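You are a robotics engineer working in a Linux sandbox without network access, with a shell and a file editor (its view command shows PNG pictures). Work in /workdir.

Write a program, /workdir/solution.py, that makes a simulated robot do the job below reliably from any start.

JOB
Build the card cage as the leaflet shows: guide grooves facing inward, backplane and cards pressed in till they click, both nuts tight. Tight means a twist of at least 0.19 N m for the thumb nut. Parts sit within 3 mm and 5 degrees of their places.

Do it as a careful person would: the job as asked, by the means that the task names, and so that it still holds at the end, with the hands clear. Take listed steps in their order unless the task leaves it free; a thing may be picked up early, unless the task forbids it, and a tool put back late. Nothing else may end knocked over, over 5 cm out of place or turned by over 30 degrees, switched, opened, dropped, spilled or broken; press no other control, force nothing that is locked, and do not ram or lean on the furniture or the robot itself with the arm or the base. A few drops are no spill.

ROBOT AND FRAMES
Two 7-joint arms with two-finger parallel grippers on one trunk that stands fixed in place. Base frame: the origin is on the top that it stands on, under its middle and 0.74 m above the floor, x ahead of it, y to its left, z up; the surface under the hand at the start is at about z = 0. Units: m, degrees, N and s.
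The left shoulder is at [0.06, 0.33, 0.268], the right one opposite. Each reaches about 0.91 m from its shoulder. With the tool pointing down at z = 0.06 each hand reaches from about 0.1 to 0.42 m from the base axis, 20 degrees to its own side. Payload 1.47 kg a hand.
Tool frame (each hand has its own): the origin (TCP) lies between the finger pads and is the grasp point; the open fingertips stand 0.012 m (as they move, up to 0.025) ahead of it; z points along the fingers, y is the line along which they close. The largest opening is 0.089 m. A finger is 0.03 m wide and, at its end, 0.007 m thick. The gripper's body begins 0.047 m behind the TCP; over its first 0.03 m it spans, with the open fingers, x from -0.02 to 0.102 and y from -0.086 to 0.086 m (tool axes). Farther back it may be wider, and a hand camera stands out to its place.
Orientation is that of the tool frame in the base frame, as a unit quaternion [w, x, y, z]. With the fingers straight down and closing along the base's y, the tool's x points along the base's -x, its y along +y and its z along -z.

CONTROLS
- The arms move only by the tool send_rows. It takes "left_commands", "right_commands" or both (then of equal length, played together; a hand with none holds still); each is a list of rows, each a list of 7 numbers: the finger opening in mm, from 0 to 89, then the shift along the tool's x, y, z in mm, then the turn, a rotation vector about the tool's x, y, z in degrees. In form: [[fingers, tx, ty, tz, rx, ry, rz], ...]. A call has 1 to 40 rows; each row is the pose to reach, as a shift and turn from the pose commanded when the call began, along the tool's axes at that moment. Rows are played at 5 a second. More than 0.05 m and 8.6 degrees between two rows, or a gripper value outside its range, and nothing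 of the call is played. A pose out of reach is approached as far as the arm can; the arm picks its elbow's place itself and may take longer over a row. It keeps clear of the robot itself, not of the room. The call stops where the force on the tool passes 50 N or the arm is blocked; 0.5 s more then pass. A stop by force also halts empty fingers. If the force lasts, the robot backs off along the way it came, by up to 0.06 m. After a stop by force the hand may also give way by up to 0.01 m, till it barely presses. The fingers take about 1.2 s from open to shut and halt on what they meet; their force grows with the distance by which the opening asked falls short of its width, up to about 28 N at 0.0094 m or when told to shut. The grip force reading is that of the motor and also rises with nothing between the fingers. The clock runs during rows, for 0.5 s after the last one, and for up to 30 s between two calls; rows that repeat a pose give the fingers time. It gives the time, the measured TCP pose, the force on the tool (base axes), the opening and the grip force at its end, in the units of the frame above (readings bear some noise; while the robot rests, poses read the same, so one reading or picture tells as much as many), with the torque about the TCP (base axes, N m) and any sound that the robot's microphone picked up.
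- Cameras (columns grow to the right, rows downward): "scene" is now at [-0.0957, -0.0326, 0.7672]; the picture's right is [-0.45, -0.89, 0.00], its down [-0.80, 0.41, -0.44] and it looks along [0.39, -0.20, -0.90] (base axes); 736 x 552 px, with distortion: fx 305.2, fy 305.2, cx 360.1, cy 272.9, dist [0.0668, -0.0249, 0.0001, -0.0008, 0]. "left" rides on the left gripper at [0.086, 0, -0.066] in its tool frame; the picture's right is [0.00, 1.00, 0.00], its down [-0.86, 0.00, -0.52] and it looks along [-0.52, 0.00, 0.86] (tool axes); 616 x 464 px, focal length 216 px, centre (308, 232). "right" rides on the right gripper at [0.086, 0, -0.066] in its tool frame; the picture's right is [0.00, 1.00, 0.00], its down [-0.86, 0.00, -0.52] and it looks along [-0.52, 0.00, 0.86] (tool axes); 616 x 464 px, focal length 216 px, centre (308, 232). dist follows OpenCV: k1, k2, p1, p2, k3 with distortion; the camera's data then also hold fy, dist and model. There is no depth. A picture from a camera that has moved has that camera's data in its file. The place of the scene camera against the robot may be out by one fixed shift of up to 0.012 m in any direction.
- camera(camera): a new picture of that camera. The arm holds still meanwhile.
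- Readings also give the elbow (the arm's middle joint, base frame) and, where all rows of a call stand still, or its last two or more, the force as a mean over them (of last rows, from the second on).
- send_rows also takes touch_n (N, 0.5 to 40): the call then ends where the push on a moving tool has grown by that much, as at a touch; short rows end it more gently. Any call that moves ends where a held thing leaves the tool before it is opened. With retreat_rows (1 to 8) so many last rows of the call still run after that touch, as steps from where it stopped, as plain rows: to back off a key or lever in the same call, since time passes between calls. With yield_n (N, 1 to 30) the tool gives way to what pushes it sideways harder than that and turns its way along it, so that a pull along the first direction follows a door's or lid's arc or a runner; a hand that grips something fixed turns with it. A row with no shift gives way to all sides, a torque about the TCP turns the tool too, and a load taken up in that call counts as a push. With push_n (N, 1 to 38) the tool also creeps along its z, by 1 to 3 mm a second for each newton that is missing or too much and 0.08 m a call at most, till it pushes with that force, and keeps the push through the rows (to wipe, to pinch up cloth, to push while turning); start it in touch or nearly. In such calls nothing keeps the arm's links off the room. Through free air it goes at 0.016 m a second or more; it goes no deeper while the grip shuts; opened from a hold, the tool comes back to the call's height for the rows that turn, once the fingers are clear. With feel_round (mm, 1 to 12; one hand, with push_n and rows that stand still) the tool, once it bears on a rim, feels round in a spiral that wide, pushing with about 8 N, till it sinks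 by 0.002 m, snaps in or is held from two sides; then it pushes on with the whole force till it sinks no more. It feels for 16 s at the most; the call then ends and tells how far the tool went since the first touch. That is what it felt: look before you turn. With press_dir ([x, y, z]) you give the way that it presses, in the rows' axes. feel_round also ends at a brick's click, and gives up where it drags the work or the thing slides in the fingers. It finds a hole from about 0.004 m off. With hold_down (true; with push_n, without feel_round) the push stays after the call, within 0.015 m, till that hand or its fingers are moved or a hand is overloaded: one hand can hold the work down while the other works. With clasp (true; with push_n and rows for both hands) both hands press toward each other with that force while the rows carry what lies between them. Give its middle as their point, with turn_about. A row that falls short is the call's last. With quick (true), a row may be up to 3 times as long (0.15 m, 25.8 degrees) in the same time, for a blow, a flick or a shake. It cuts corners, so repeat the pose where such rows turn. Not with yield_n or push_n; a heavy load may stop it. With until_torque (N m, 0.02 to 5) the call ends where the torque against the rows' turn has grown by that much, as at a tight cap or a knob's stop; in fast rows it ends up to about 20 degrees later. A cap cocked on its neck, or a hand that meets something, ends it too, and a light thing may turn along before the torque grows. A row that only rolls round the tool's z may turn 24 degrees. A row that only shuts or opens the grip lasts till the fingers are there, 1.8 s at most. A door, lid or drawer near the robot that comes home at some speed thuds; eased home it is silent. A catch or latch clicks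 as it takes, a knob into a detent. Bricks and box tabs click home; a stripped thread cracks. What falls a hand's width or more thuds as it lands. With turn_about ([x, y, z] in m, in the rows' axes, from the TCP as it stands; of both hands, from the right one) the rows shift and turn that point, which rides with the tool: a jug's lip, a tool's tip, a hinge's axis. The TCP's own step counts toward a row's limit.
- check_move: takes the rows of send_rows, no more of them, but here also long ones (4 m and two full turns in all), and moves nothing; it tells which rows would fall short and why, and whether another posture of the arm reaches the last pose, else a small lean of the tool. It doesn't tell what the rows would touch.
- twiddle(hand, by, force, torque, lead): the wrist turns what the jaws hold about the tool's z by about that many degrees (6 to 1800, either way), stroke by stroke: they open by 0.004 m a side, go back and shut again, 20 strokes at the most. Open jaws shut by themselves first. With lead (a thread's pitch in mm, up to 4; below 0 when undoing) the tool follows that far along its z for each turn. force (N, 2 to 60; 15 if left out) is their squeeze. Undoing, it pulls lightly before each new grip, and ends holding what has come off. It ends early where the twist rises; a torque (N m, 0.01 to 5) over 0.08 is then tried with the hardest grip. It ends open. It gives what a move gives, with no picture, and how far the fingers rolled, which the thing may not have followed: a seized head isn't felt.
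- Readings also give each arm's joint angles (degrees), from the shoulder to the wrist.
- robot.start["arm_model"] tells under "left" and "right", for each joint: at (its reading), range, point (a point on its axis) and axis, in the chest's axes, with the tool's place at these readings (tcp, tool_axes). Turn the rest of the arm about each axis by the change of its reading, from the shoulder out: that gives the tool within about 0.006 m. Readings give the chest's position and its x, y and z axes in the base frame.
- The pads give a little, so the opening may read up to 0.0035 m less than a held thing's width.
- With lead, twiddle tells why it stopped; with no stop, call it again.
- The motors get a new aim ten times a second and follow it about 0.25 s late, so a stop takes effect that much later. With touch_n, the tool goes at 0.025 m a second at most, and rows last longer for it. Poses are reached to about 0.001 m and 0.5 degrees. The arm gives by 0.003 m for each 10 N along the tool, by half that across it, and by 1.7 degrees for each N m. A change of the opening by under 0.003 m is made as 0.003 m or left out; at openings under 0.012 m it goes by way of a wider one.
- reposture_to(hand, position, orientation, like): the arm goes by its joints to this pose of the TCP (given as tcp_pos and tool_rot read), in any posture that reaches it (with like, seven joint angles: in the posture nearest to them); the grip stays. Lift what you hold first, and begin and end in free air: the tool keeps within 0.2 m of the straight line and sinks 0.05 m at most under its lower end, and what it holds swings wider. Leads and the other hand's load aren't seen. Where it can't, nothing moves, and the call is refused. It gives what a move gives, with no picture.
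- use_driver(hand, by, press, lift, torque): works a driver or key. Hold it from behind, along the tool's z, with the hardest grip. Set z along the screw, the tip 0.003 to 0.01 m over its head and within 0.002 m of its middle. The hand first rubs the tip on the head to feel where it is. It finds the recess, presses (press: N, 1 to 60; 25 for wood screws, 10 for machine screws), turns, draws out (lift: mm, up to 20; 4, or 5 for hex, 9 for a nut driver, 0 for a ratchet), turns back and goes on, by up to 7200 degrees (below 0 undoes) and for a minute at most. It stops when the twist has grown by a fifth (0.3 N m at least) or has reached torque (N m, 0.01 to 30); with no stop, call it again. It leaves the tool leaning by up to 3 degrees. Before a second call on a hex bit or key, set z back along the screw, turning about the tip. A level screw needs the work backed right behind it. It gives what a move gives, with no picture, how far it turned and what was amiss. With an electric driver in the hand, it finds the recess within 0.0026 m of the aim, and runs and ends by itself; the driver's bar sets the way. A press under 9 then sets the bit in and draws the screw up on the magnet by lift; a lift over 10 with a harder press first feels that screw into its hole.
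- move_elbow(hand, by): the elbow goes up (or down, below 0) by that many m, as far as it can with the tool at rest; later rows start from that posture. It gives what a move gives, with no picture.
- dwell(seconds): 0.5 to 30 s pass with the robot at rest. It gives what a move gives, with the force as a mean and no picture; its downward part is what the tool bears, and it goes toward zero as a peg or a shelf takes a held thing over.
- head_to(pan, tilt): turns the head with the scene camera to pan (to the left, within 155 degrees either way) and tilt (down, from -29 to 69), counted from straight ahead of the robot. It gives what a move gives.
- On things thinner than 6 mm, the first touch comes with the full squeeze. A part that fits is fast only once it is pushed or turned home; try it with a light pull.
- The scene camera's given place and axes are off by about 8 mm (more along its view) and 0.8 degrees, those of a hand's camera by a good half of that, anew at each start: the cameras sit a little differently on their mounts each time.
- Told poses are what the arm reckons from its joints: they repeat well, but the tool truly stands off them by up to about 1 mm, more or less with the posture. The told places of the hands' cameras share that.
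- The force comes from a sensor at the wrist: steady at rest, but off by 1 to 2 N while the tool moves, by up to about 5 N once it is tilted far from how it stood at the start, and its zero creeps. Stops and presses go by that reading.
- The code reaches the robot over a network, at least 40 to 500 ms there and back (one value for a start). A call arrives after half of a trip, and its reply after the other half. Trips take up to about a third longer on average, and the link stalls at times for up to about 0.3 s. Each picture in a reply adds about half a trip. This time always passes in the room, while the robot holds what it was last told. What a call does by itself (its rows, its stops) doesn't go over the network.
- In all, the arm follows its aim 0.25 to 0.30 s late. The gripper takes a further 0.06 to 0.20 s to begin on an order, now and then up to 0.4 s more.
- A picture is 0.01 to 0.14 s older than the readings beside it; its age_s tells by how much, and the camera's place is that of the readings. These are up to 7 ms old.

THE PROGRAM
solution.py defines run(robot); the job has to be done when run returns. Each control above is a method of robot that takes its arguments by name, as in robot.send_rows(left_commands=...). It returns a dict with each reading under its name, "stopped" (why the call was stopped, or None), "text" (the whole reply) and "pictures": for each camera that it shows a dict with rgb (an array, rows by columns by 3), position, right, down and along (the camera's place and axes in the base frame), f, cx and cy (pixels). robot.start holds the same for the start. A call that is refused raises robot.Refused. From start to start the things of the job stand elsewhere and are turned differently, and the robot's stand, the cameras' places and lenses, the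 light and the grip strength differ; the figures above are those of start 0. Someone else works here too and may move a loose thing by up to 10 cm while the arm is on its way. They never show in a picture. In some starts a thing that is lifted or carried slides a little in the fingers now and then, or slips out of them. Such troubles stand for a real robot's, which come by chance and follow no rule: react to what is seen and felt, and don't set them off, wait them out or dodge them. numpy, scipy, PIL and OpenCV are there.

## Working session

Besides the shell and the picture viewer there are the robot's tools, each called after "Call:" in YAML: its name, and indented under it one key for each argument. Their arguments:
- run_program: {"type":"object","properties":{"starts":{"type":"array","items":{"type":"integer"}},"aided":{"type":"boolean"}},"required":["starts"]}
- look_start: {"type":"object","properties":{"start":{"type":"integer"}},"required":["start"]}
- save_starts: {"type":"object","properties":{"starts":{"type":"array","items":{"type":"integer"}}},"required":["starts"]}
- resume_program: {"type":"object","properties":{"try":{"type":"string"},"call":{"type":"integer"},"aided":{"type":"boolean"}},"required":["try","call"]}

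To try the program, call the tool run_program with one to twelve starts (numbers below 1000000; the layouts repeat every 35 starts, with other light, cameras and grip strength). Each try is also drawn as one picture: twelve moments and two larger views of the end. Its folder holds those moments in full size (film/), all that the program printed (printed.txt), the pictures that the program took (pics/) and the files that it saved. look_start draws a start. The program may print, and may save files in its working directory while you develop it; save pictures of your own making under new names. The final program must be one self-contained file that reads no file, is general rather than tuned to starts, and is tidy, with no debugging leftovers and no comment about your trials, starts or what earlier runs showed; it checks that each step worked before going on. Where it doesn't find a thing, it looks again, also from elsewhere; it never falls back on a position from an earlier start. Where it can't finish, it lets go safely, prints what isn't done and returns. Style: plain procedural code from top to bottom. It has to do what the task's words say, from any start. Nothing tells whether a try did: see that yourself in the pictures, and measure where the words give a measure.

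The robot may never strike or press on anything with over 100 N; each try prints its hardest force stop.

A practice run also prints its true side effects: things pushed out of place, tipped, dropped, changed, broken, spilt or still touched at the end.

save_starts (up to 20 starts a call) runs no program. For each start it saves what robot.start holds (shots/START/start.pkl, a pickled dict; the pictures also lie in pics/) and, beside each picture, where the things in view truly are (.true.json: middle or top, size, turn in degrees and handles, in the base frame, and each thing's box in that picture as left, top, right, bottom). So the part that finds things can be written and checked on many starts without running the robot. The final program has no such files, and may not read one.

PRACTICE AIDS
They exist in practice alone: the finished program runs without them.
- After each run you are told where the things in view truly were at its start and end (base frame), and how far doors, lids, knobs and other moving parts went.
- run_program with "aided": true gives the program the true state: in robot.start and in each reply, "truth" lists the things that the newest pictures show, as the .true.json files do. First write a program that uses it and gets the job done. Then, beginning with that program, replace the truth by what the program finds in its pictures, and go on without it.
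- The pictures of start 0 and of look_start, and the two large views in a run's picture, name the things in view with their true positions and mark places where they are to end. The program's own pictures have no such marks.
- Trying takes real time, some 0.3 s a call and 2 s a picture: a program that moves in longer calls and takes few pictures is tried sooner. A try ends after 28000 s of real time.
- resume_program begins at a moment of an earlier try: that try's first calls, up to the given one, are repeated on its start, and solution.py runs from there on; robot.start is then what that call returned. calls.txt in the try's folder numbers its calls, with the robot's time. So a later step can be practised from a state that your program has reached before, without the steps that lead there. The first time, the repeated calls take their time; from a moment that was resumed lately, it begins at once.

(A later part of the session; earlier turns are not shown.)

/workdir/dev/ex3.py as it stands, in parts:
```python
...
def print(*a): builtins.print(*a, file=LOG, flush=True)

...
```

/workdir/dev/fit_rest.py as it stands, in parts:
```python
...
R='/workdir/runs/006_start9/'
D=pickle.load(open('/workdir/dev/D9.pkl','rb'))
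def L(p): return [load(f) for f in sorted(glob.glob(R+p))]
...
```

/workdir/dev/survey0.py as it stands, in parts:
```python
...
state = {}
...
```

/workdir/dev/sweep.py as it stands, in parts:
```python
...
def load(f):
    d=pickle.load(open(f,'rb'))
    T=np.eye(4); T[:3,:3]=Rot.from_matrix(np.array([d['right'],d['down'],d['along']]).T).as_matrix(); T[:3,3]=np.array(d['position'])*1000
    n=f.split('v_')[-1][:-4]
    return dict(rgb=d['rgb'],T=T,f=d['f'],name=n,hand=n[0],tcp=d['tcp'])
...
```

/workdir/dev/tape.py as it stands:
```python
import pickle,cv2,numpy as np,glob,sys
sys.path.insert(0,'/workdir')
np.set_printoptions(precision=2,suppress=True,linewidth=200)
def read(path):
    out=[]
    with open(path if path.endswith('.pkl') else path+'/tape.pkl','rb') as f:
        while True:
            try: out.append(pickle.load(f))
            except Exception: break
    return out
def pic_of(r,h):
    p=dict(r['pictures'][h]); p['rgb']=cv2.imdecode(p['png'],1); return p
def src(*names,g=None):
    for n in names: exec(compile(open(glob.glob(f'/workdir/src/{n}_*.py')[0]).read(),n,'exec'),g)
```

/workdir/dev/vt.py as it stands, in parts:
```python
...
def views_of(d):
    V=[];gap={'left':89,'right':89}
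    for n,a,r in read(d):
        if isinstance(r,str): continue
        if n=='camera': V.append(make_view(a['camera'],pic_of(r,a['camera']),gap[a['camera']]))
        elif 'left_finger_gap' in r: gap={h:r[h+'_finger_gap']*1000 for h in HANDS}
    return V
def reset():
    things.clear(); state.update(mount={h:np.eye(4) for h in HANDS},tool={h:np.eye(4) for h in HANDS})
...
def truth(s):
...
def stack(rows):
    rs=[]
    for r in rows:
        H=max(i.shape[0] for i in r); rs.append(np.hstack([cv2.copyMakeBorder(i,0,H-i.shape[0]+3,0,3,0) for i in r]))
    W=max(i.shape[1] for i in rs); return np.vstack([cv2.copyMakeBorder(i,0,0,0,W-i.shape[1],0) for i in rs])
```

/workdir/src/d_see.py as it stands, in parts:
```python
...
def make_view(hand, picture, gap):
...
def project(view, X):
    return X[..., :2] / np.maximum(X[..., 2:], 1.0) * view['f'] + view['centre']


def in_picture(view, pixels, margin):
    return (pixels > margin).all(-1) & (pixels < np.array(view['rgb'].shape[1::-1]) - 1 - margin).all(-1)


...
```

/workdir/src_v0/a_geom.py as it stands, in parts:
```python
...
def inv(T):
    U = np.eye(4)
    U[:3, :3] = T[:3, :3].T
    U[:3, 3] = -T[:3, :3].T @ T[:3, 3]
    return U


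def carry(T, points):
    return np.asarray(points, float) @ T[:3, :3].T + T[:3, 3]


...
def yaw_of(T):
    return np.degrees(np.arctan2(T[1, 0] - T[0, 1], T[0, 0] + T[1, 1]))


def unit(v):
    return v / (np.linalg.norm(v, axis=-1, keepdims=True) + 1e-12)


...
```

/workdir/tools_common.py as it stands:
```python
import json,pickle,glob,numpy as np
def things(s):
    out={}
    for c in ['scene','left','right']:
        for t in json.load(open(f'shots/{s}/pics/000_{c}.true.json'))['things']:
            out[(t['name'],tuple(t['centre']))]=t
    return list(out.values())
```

View /tmp/m.png

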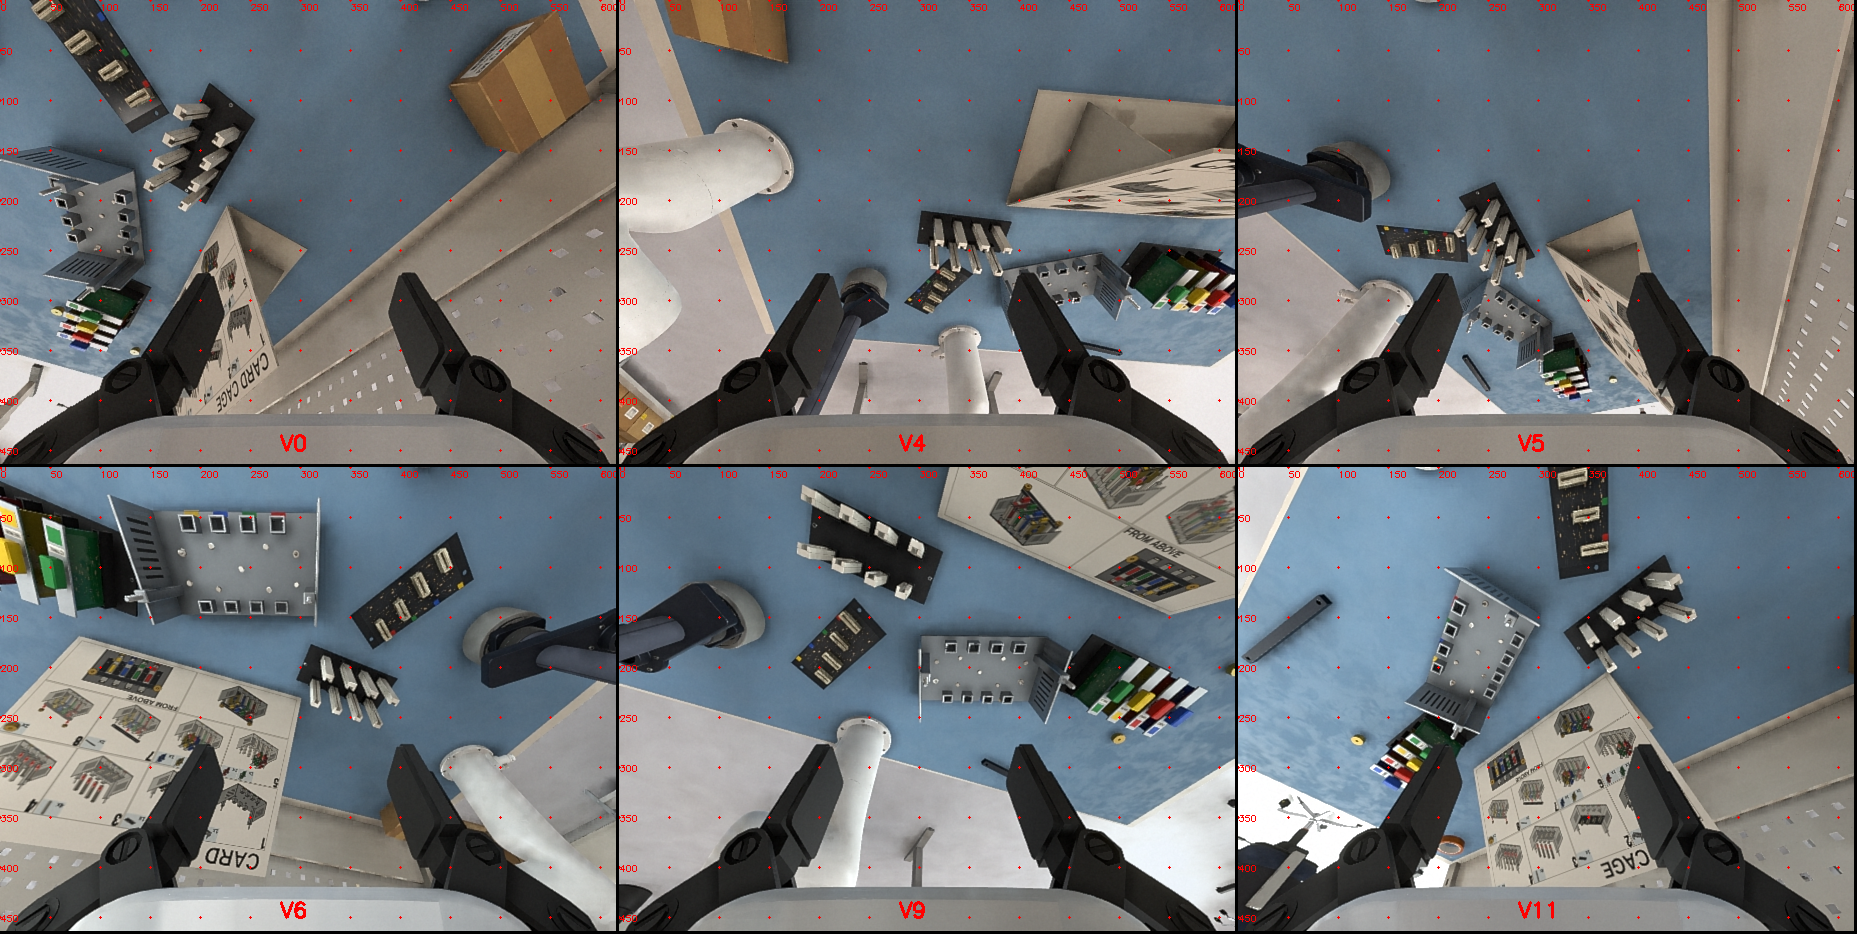

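```bash
cd /workdir && python3 - <<'E'
import sys; sys.path.insert(0,'/workdir/dev')
from vt import *
V=views_of('runs/010_start8'); reset(); cal=pickle.load(open('dev/cal010.pkl','rb')); state['mount'].update(cal[8][0])
def tri(obs):
    A=np.zeros((3,3));b=np.zeros(3)
    for k,u,v in obs:
        E=eye(V[k]); d=unit(E[:3,:3]@np.r_[(np.array([u,v])-V[k]['centre'])/216.1,1]); M=np.eye(3)-np.outer(d,d); A+=M;b+=M@E[:3,3]
    p=np.linalg.solve(A,b); print(p,[ (project(V[k],carry(inv(eye(V[k])),p))-[u,v]).round() for k,u,v in obs]); return p
a=tri([(0,230,207),(4,387,204),(5,308,245),(6,300,231),(9,319,48),(11,372,206)])
b=tri([(6,79,170),(9,521,146),(11,244,277)])
c=tri([(0,277,384),(6,262,411),(4,596,148)])
d=tri([(0,307,250),(4,419,89),(5,394,210)])
x=unit(b-a); y=np.cross([0,0,1],x); print('w',np.linalg.norm(b-a),'top',(c-a)@x,(c-a)@y,c[2],'foot',(d-a)@x,(d-a)@y)
tri([(5,132,222),(6,484,220),(9,93,118)]); tri([(5,132,180),(6,478,183),(9,119,168)])
# trunk side silhouettes: carve a side view from all tapes
xs=np.arange(-200,200,2.); zs=np.arange(460,0,-2.); ims=[]
for y in (0,):
  acc=0;cnt=0
  for dd in sorted(glob.glob('runs/010_*')):
    s=int(dd.split('start')[1]); state['mount'].update(cal[s][0])
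    for v in views_of(dd):
        X,Z=np.meshgrid(xs,zs); P=np.stack([X,X*0+y,Z],-1); Q=carry(inv(eye(v)),P); p=project(v,Q).astype(np.float32); ok=in_picture(v,p,1)&(Q[...,2]>10)&(p[...,1]<400)
        acc=acc+cv2.remap(v['rgb'],p,None,1)*ok[...,None].astype(float); cnt=cnt+ok
  ims.append((acc/np.maximum(cnt,1)[...,None]).astype(np.uint8)[...,::-1])
im=cv2.resize(ims[0],None,fx=3,fy=3)
for x in range(-200,200,50):
    for z in range(0,460,50): cv2.circle(im,(int((x+200)*1.5),int((460-z)*1.5)),2,(0,0,255),-1)
    cv2.putText(im,str(x),(int((x+200)*1.5),12),0,0.4,(0,0,255))
for z in range(0,460,50): cv2.putText(im,str(z),(4,int((460-z)*1.5)),0,0.4,(0,0,255))
o=cv2.imread('runs/009_start9/v_r_n0_low.png')[::-1,::-1][20:200,400:616]; o2=cv2.imread(glob.glob('runs/00[89]_start9/v_r_bar_hover.png')[0])[::-1,::-1]
cv2.imwrite('/tmp/m.png',stack([[im,cv2.resize(o,None,fx=3,fy=3),o2.copy()]]))
E
```

```text
[373.27 -16.2    4.8 ] [array([-2., -1.]), array([ 0., -0.]), array([ 0., -1.]), array([-0.,  1.]), array([ 0., -3.]), array([-2., -0.])]
[ 645.96 -280.98   -1.26] [array([25., -4.]), array([-0.,  3.]), array([-4., 13.])]
[473.76  96.3  268.84] [array([  1., -11.]), array([-1.,  4.]), array([17.,  0.])]
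[495.65 126.77   7.65] [array([0., 0.]), array([0., 0.]), array([-0., -0.])]
w 380.13323809307883 top -10.489620965854192 150.69075046610993 268.8427769096131 foot -11.841088873651975 187.8035954038978
[ 98.82   1.92 127.14] [array([ 1., -2.]), array([-5.,  3.]), array([-2.,  8.])]
[ 29.63 -13.88  34.76] [array([-5.,  8.]), array([ 8., -8.]), array([ -0., -19.])]
```

View /tmp/m.png

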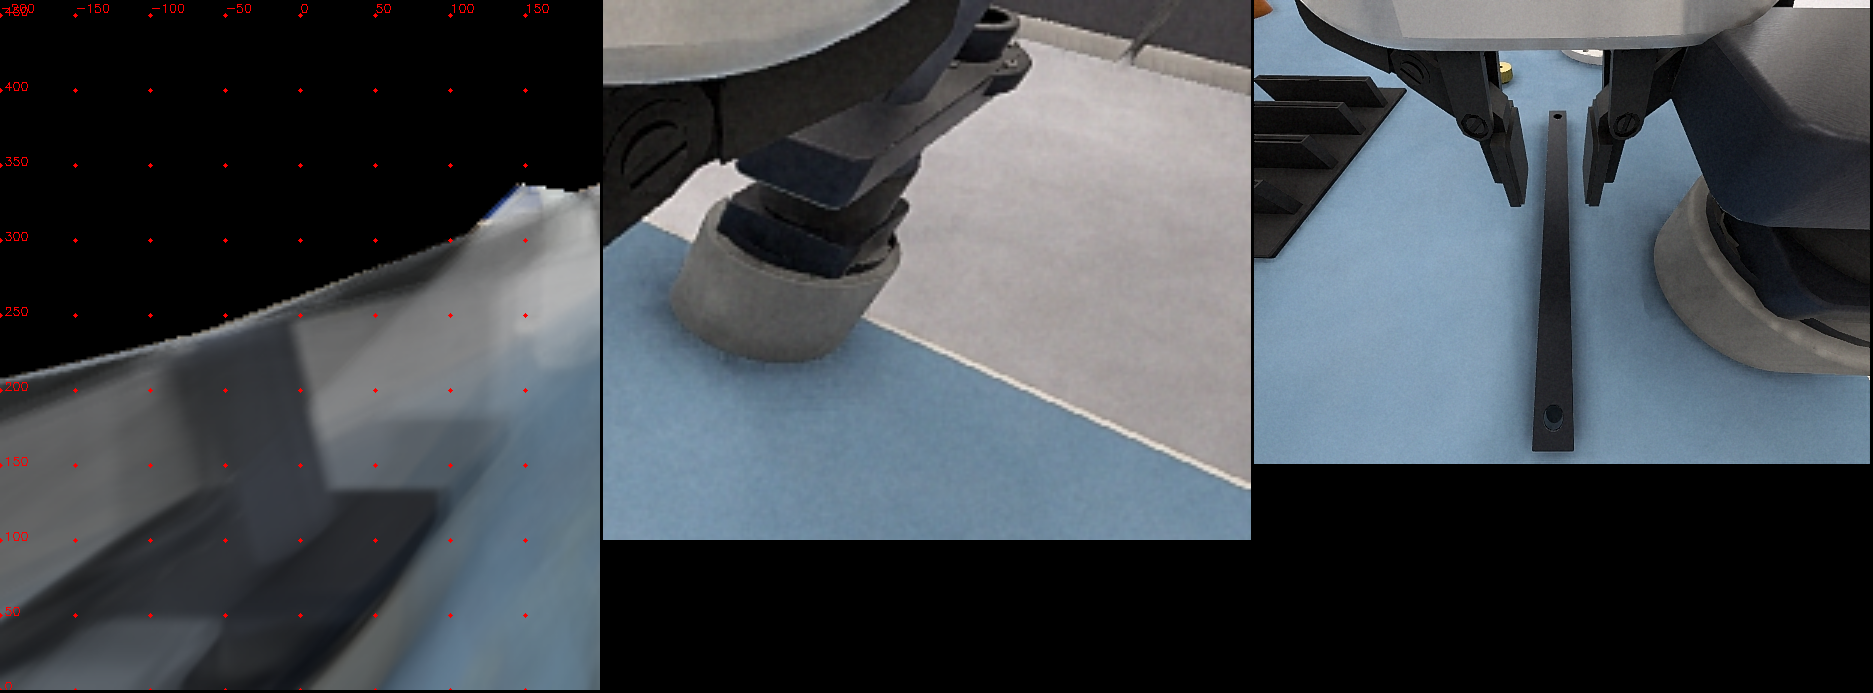

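```bash
cd /workdir && cat >> dev/vt.py <<'E'
def old_view(f,gap=89):
    d=pickle.load(open(f,'rb')); h={'l':'left','r':'right'}[f.split('v_')[-1][0]]
    d.setdefault('cx',308); d.setdefault('cy',232); return make_view(h,d,gap)
def mount9():
    D=pickle.load(open('/workdir/dev/D9.pkl','rb')); state['mount'].update(left=D['l'].copy(),right=D['r'].copy())
E
python3 - <<'E'
import sys; sys.path.insert(0,'/workdir/dev')
from vt import *
reset(); cal=pickle.load(open('dev/cal010.pkl','rb'))
xs=np.arange(-130,130,3.);ys=np.arange(-100,100,3.);zs=np.arange(0,300,3.)
P=np.stack(np.meshgrid(xs,ys,zs,indexing='ij'),-1).reshape(-1,3).astype(np.float32); free=np.zeros(len(P)); cnt=np.zeros(len(P))
def use(v):
    Q=carry(inv(eye(v)),P); p=project(v,Q); ok=np.flatnonzero(in_picture(v,p,1)&(Q[:,2]>10)&(p[:,1]<400))
    if not len(ok): return
    im=cv2.GaussianBlur(v['rgb'].astype(np.float32),(0,0),0.7)+6; px=im[:260:4,::4].reshape(-1,3); r=px[:,2]/px[:,0]; lo,hi=np.percentile(r,[78,95]); L=np.log(im/np.median(px[(r>=lo)&(r<=hi)],0))
    br=((L.mean(2)>-0.25)&(abs(L[...,0]-L[...,2])<0.12))|(L.mean(2)>0.25)
    free[ok]+=br[(p[ok,1]+.5).astype(int),(p[ok,0]+.5).astype(int)]; cnt[ok]+=1
for dd in sorted(glob.glob('runs/010_*'))[:5]:
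    s=int(dd.split('start')[1]); state['mount'].update(cal[s][0])
    for v in views_of(dd): use(v)
mount9()
for f in sorted(glob.glob('runs/00[6789]_start9/v_[lr]*.pkl')): use(old_view(f))
occ=((free<3)&(cnt>5)).reshape(len(xs),len(ys),len(zs))
for k in range(0,len(zs),5):
    o=occ[:,:,k]; i,j=np.nonzero(o)
    if len(i): print(int(zs[k]),'x',xs[i].min(),xs[i].max(),'y',ys[j].min(),ys[j].max(),'| y at front',ys[j[xs[i]>xs[i].max()-15]].min(),ys[j[xs[i]>xs[i].max()-15]].max())
E
```

```text
0 x -79.0 50.0 y -52.0 47.0 | y at front -28.0 32.0
15 x -70.0 65.0 y -49.0 47.0 | y at front -13.0 29.0
30 x -61.0 68.0 y -49.0 47.0 | y at front -10.0 23.0
45 x -52.0 71.0 y -46.0 47.0 | y at front -4.0 17.0
60 x -130.0 71.0 y -40.0 44.0 | y at front -7.0 11.0
75 x -130.0 65.0 y -37.0 41.0 | y at front -10.0 32.0
90 x -130.0 74.0 y -34.0 35.0 | y at front -28.0 29.0
105 x -130.0 83.0 y -34.0 32.0 | y at front -22.0 23.0
120 x -130.0 83.0 y -34.0 35.0 | y at front 2.0 11.0
135 x -130.0 20.0 y -34.0 32.0 | y at front -4.0 8.0
150 x -130.0 11.0 y -67.0 29.0 | y at front -7.0 11.0
165 x -130.0 8.0 y -76.0 56.0 | y at front -7.0 8.0
180 x -130.0 2.0 y -70.0 59.0 | y at front -10.0 11.0
195 x -130.0 5.0 y -61.0 41.0 | y at front -7.0 8.0
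210 x -130.0 17.0 y -100.0 32.0 | y at front 5.0 23.0
225 x -130.0 2.0 y -100.0 98.0 | y at front -79.0 71.0
240 x -130.0 38.0 y -100.0 98.0 | y at front -76.0 68.0
255 x -97.0 62.0 y -100.0 98.0 | y at front -61.0 44.0
270 x -76.0 83.0 y -100.0 98.0 | y at front -49.0 47.0
285 x -73.0 107.0 y -100.0 98.0 | y at front -28.0 44.0
```

```bash
cd /workdir && grep -h -n -B3 -A8 "bar_hover" runs/00[89]_start9/log.txt | cut -c1-220 | head -30; python3 - <<'E'
import sys; sys.path.insert(0,'/workdir/dev')
from vt import *
for s in range(35):
    t=truth(s) if s not in () else None
    f=lambda T:'(%4d,%4d,%4d)'%(T[0,3],T[1,3],yaw_of(T))
    print('%2d'%s,*[k[:4]+f(t[k]) for k in ('cage','holder','rack','board','bar')],*['(%d,%d)'%(T[0,3],T[1,3]) for T in t['nuts']])
E
```

```text
94-lift: t=427.0 p=[363.69  85.13 249.74] d=[ 0.13 -0.43  0.26  0.    0.07  0.01] F=[0.5, 0.4, -0.4] M=[-0.08, 0.1, 0.0] gap=26.0 gf=0.2 stop=None :: stops so far: 1
95-fly q7=-13: t=429.6 p=[111.19 -35.47 249.74] d=[-0.88 -0.07  0.26 -0.09  0.24  0.07] F=[0.3, 0.2, 0.1] M=[-0.04, 0.06, 0.0] gap=26.0 gf=0.1 stop=None :: stops so far: 1
96-move: t=431.4 p=[111.19 -35.17  58.04] d=[-0.58 -0.06 -0.04  0.16  0.    0.07] F=[0.3, 0.3, 0.0] M=[-0.04, 0.05, 0.0] gap=32.1 gf=0.0 stop=None :: stops so far: 1
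97:  sync bar_hover [-0.38 -0.43  0.77  0.15  0.25  0.1 ] off [-0.79  0.72  0.93]
98-move: t=432.9 p=[111.51 -34.58  57.53] d=[-0.01  0.29  0.47 -0.15 -0.33  0.14] F=[0.4, 0.2, -0.1] M=[-0.03, 0.08, 0.01] gap=32.1 gf=0.0 stop=None :: stops so far: 1
99-down: t=435.0 p=[111.41 -34.28  28.23] d=[ 0.29  0.21 -0.23 -0.15 -0.33  0.14] F=[0.2, 0.1, -0.3] M=[-0.01, 0.05, 0.0] gap=32.1 gf=0.1 stop=None :: stops so far: 1
100-shut: t=436.4 p=[111.31 -34.38  28.33] d=[ 0.2   0.1  -0.33 -0.15 -0.33  0.14] F=[-0.1, 0.0, 0.0] M=[0.12, 0.07, 0.04] gap=16.0 gf=28.3 stop=None :: stops so far: 1
101-pull: t=437.9 p=[111.41 -34.28  58.53] d=[ 0.29  0.21 -0.53 -0.15 -0.33  0.14] F=[0.4, 0.2, -1.1] M=[-0.02, 0.08, 0.0] gap=16.0 gf=27.6 stop=None :: stops so far: 1
102-  sync bar_held [-0.06  0.66 -0.34  0.02 -0.22  0.1 ] off [-0.31  0.39  0.74]
103-move: t=440.1 p=[110.89 -35.11 199.14] d=[-0.45 -1.02  0.87 -0.18 -0.11  0.13] F=[0.3, 0.3, -1.3] M=[-0.05, 0.06, 0.01] gap=16.0 gf=27.6 stop=None :: stops so far: 1
104-move: t=442.3 p=[210.69 -33.61 199.74] d=[ 1.06 -1.15  0.26 -0.18 -0.11  0.13] F=[0.2, 0.3, -1.2] M=[-0.04, 0.05, 0.01] gap=16.0 gf=28.1 stop=None :: stops so far: 1
105-lift: t=444.2 p=[211.59 -33.81 219.54] d=[ 0.82 -0.26  0.46 -0.18 -0.11  0.13] F=[0.3, 0.5, -1.1] M=[-0.08, 0.06, 0.0] gap=16.0 gf=27.9 stop=None :: stops so far: 1
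 0 cage( 266,-231,  -9) hold( 375,  -4,  90) rack( 345,-500, -90) boar( 167,  83,-126) bar(  90,-587,  98) (223,-399) (194,-501)
 1 cage( 308, 248,  -6) hold( 375, 495,  90) rack( 345,   0, -90) boar( 170, 558,-130) bar( 289,-246, 179) (111,12)
 2 cage( 223,-367,  84) hold( 375,-105,  90) rack( 345,-600, -90) boar( 147,-117, -40) bar( 134,-665, 175) (464,-669) (145,-829)
 3 cage( 260,-100, -90) hold( 325, 145,  90) rack( 295,-350, -90) boar( 132, 140,-123) bar( 130,-132, -86) (416,-340)
 4 cage( 315, 162, -94) hold( 375, 395,  90) rack( 345,-100, -90) boar( 173, 223, -94) bar( 113,-149, 116) (216,-221)
 5 cage( 278, 325,  76) hold( 375, 595,  90) rack( 345, 100, -90) boar( 173, 597, -66) bar(  93, 109,  -9) (388,-80)
 6 cage( 413,-290,  37) hold( 268, -21, 135) rack( 597,-392, -45) boar( 187,-213,  -1) bar( 467,-624,-172) (622,-650)
 7 cage( 327, 171,   4) hold( 375, 445,  90) rack( 345, -50, -90) boar( 220, 499,   5) bar(  92,  96, -84) (264,-198)
 8 cage( 359,-268, -24) hold( 268, -21, 135) rack( 597,-392, -45) boar( 127,-123,-164) bar( 364,-610, 124) (815,-455)
 9 cage( 374, 145,-101) hold( 375, 395,  90) rack( 345,-100, -90) boar( 279, 570,-154) bar( 111, -35, -88) (307,-319)
10 cage( 273, 115, -17) hold( 375, 295,  90) rack( 345,-200, -90) boar( 210, 346,  72) bar( 221,-342, -87) (114,-125)
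11 cage( 195, -39,-165) hold( 375, 195,  90) rack( 345,-300, -90) boar( 146, 166,-159) bar( 195,-351,-123) (483,-298)
12 cage( 266,-124, -17) hold( 375,  95,  90) rack( 345,-400, -90) boar( 173, 103, 119) bar( 550,-584,  72) (199,-318)
13 cage( 308, 259, 130) hold( 375, 495,  90) rack( 345,   0, -90) boar(  91, 501,  84) bar( 301,-131, 165) (315,-206)
14 cage( 280, 337,  -3) hold( 375, 595,  90) rack( 345, 100, -90) boar( 124, 523, 141) bar( 176, 132,-118) (272,-90)
15 cage( 230, 165, 178) hold( 325, 445,  90) rack( 295, -50, -90) boar( 116, 462, 166) bar(  43, -84,   3) (120,6)
16 cage( 231,-158,-155) hold( 375,  95,  90) rack( 345,-400, -90) boar( 158,  91,-106) bar( 218,-596, -82) (507,-460)
17 cage( 271, 201,  -8) hold( 544, 297,  45) rack( 173, -32,-135) boar( 407, 493,  33) bar(  10, 172, -55) (44,-143)
18 cage( 382, 127,  93) hold( 375, 395,  90) rack( 345,-100, -90) boar( 178, 474,-103) bar( 121,  66, -87) (450,-83)
19 cage( 275,-268,  22) hold( 375,  -4,  90) rack( 345,-500, -90) boar( 145, -11, -85) bar( 102,-560,-178) (201,-447)
20 cage( 263,  60, -91) hold( 375, 345,  90) rack( 345,-150, -90) boar( 385, 515, 148) bar( 112, 143,  59) (241,-314)
21 cage( 349, 252,  45) hold( 375, 495,  90) rack( 345,   0, -90) boar( 176, 459,   3) bar( 381,-137,  -2) (89,-144)
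22 cage( 341, 116, 145) hold( 375, 395,  90) rack( 345,-100, -90) boar( 203, 375,-107) bar( 131,-142,-166) (277,-272)
23 cage( 339,  24,  16) hold( 375, 295,  90) rack( 345,-200, -90) boar(  77, 173,-158) bar( 215,-234, -85) (504,-356)
24 cage( 314, 303,  12) hold( 375, 495,  90) rack( 345,   0, -90) boar( 141, 511,-137) bar( 143,  92, 127) (434,164)
25 cage( 326,  55, -91) hold( 375, 295,  90) rack( 345,-200, -90) boar( 202, 366, -70) bar( 154, -56, 116) (288,-357)
26 cage( 274,-224,  50) hold( 197,  49, 135) rack( 527,-321, -45) boar( 120,-101,-147) bar( 304,-492, -42) (692,-195)
27 cage( 343, 253, -87) hold( 375, 495,  90) rack( 345,   0, -90) boar( 192, 499, 127) bar( 186, 233, -98) (287,-226)
28 cage( 285, 216,-158) hold( 375, 495,  90) rack( 345,   0, -90) boar( 153, 460,-174) bar( 261,-196,  11) (187,-53)
29 cage( 343, 264, 166) hold( 375, 495,  90) rack( 345,   0, -90) boar( 160, 473, -80) bar(  99, -27, -97) (156,73)
30 cage( 451,-251,-123) hold( 268, -21, 135) rack( 597,-392, -45) boar( 152,-197, 142) bar( 364,-527, 118) (742,-405)
31 cage( 319,-413, -85) hold( 268, -21, 135) rack( 597,-392, -45) boar( 178,-201,-106) bar( 668,-610, -36) (521,-485)
32 cage( 317, 222, 160) hold( 375, 495,  90) rack( 345,   0, -90) boar( 190, 533,  59) bar( 184,-169,  71) (397,-191)
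33 cage( 350, 204, 125) hold( 375, 445,  90) rack( 345, -50, -90) boar( 348, 643,  37) bar( 179,-199, -23) (84,149)
34 cage( 225,-155,  37) hold( 375,  95,  90) rack( 345,-400, -90) boar( 142,  92, -66) bar( 161,-543,  71) (284,-616)
```

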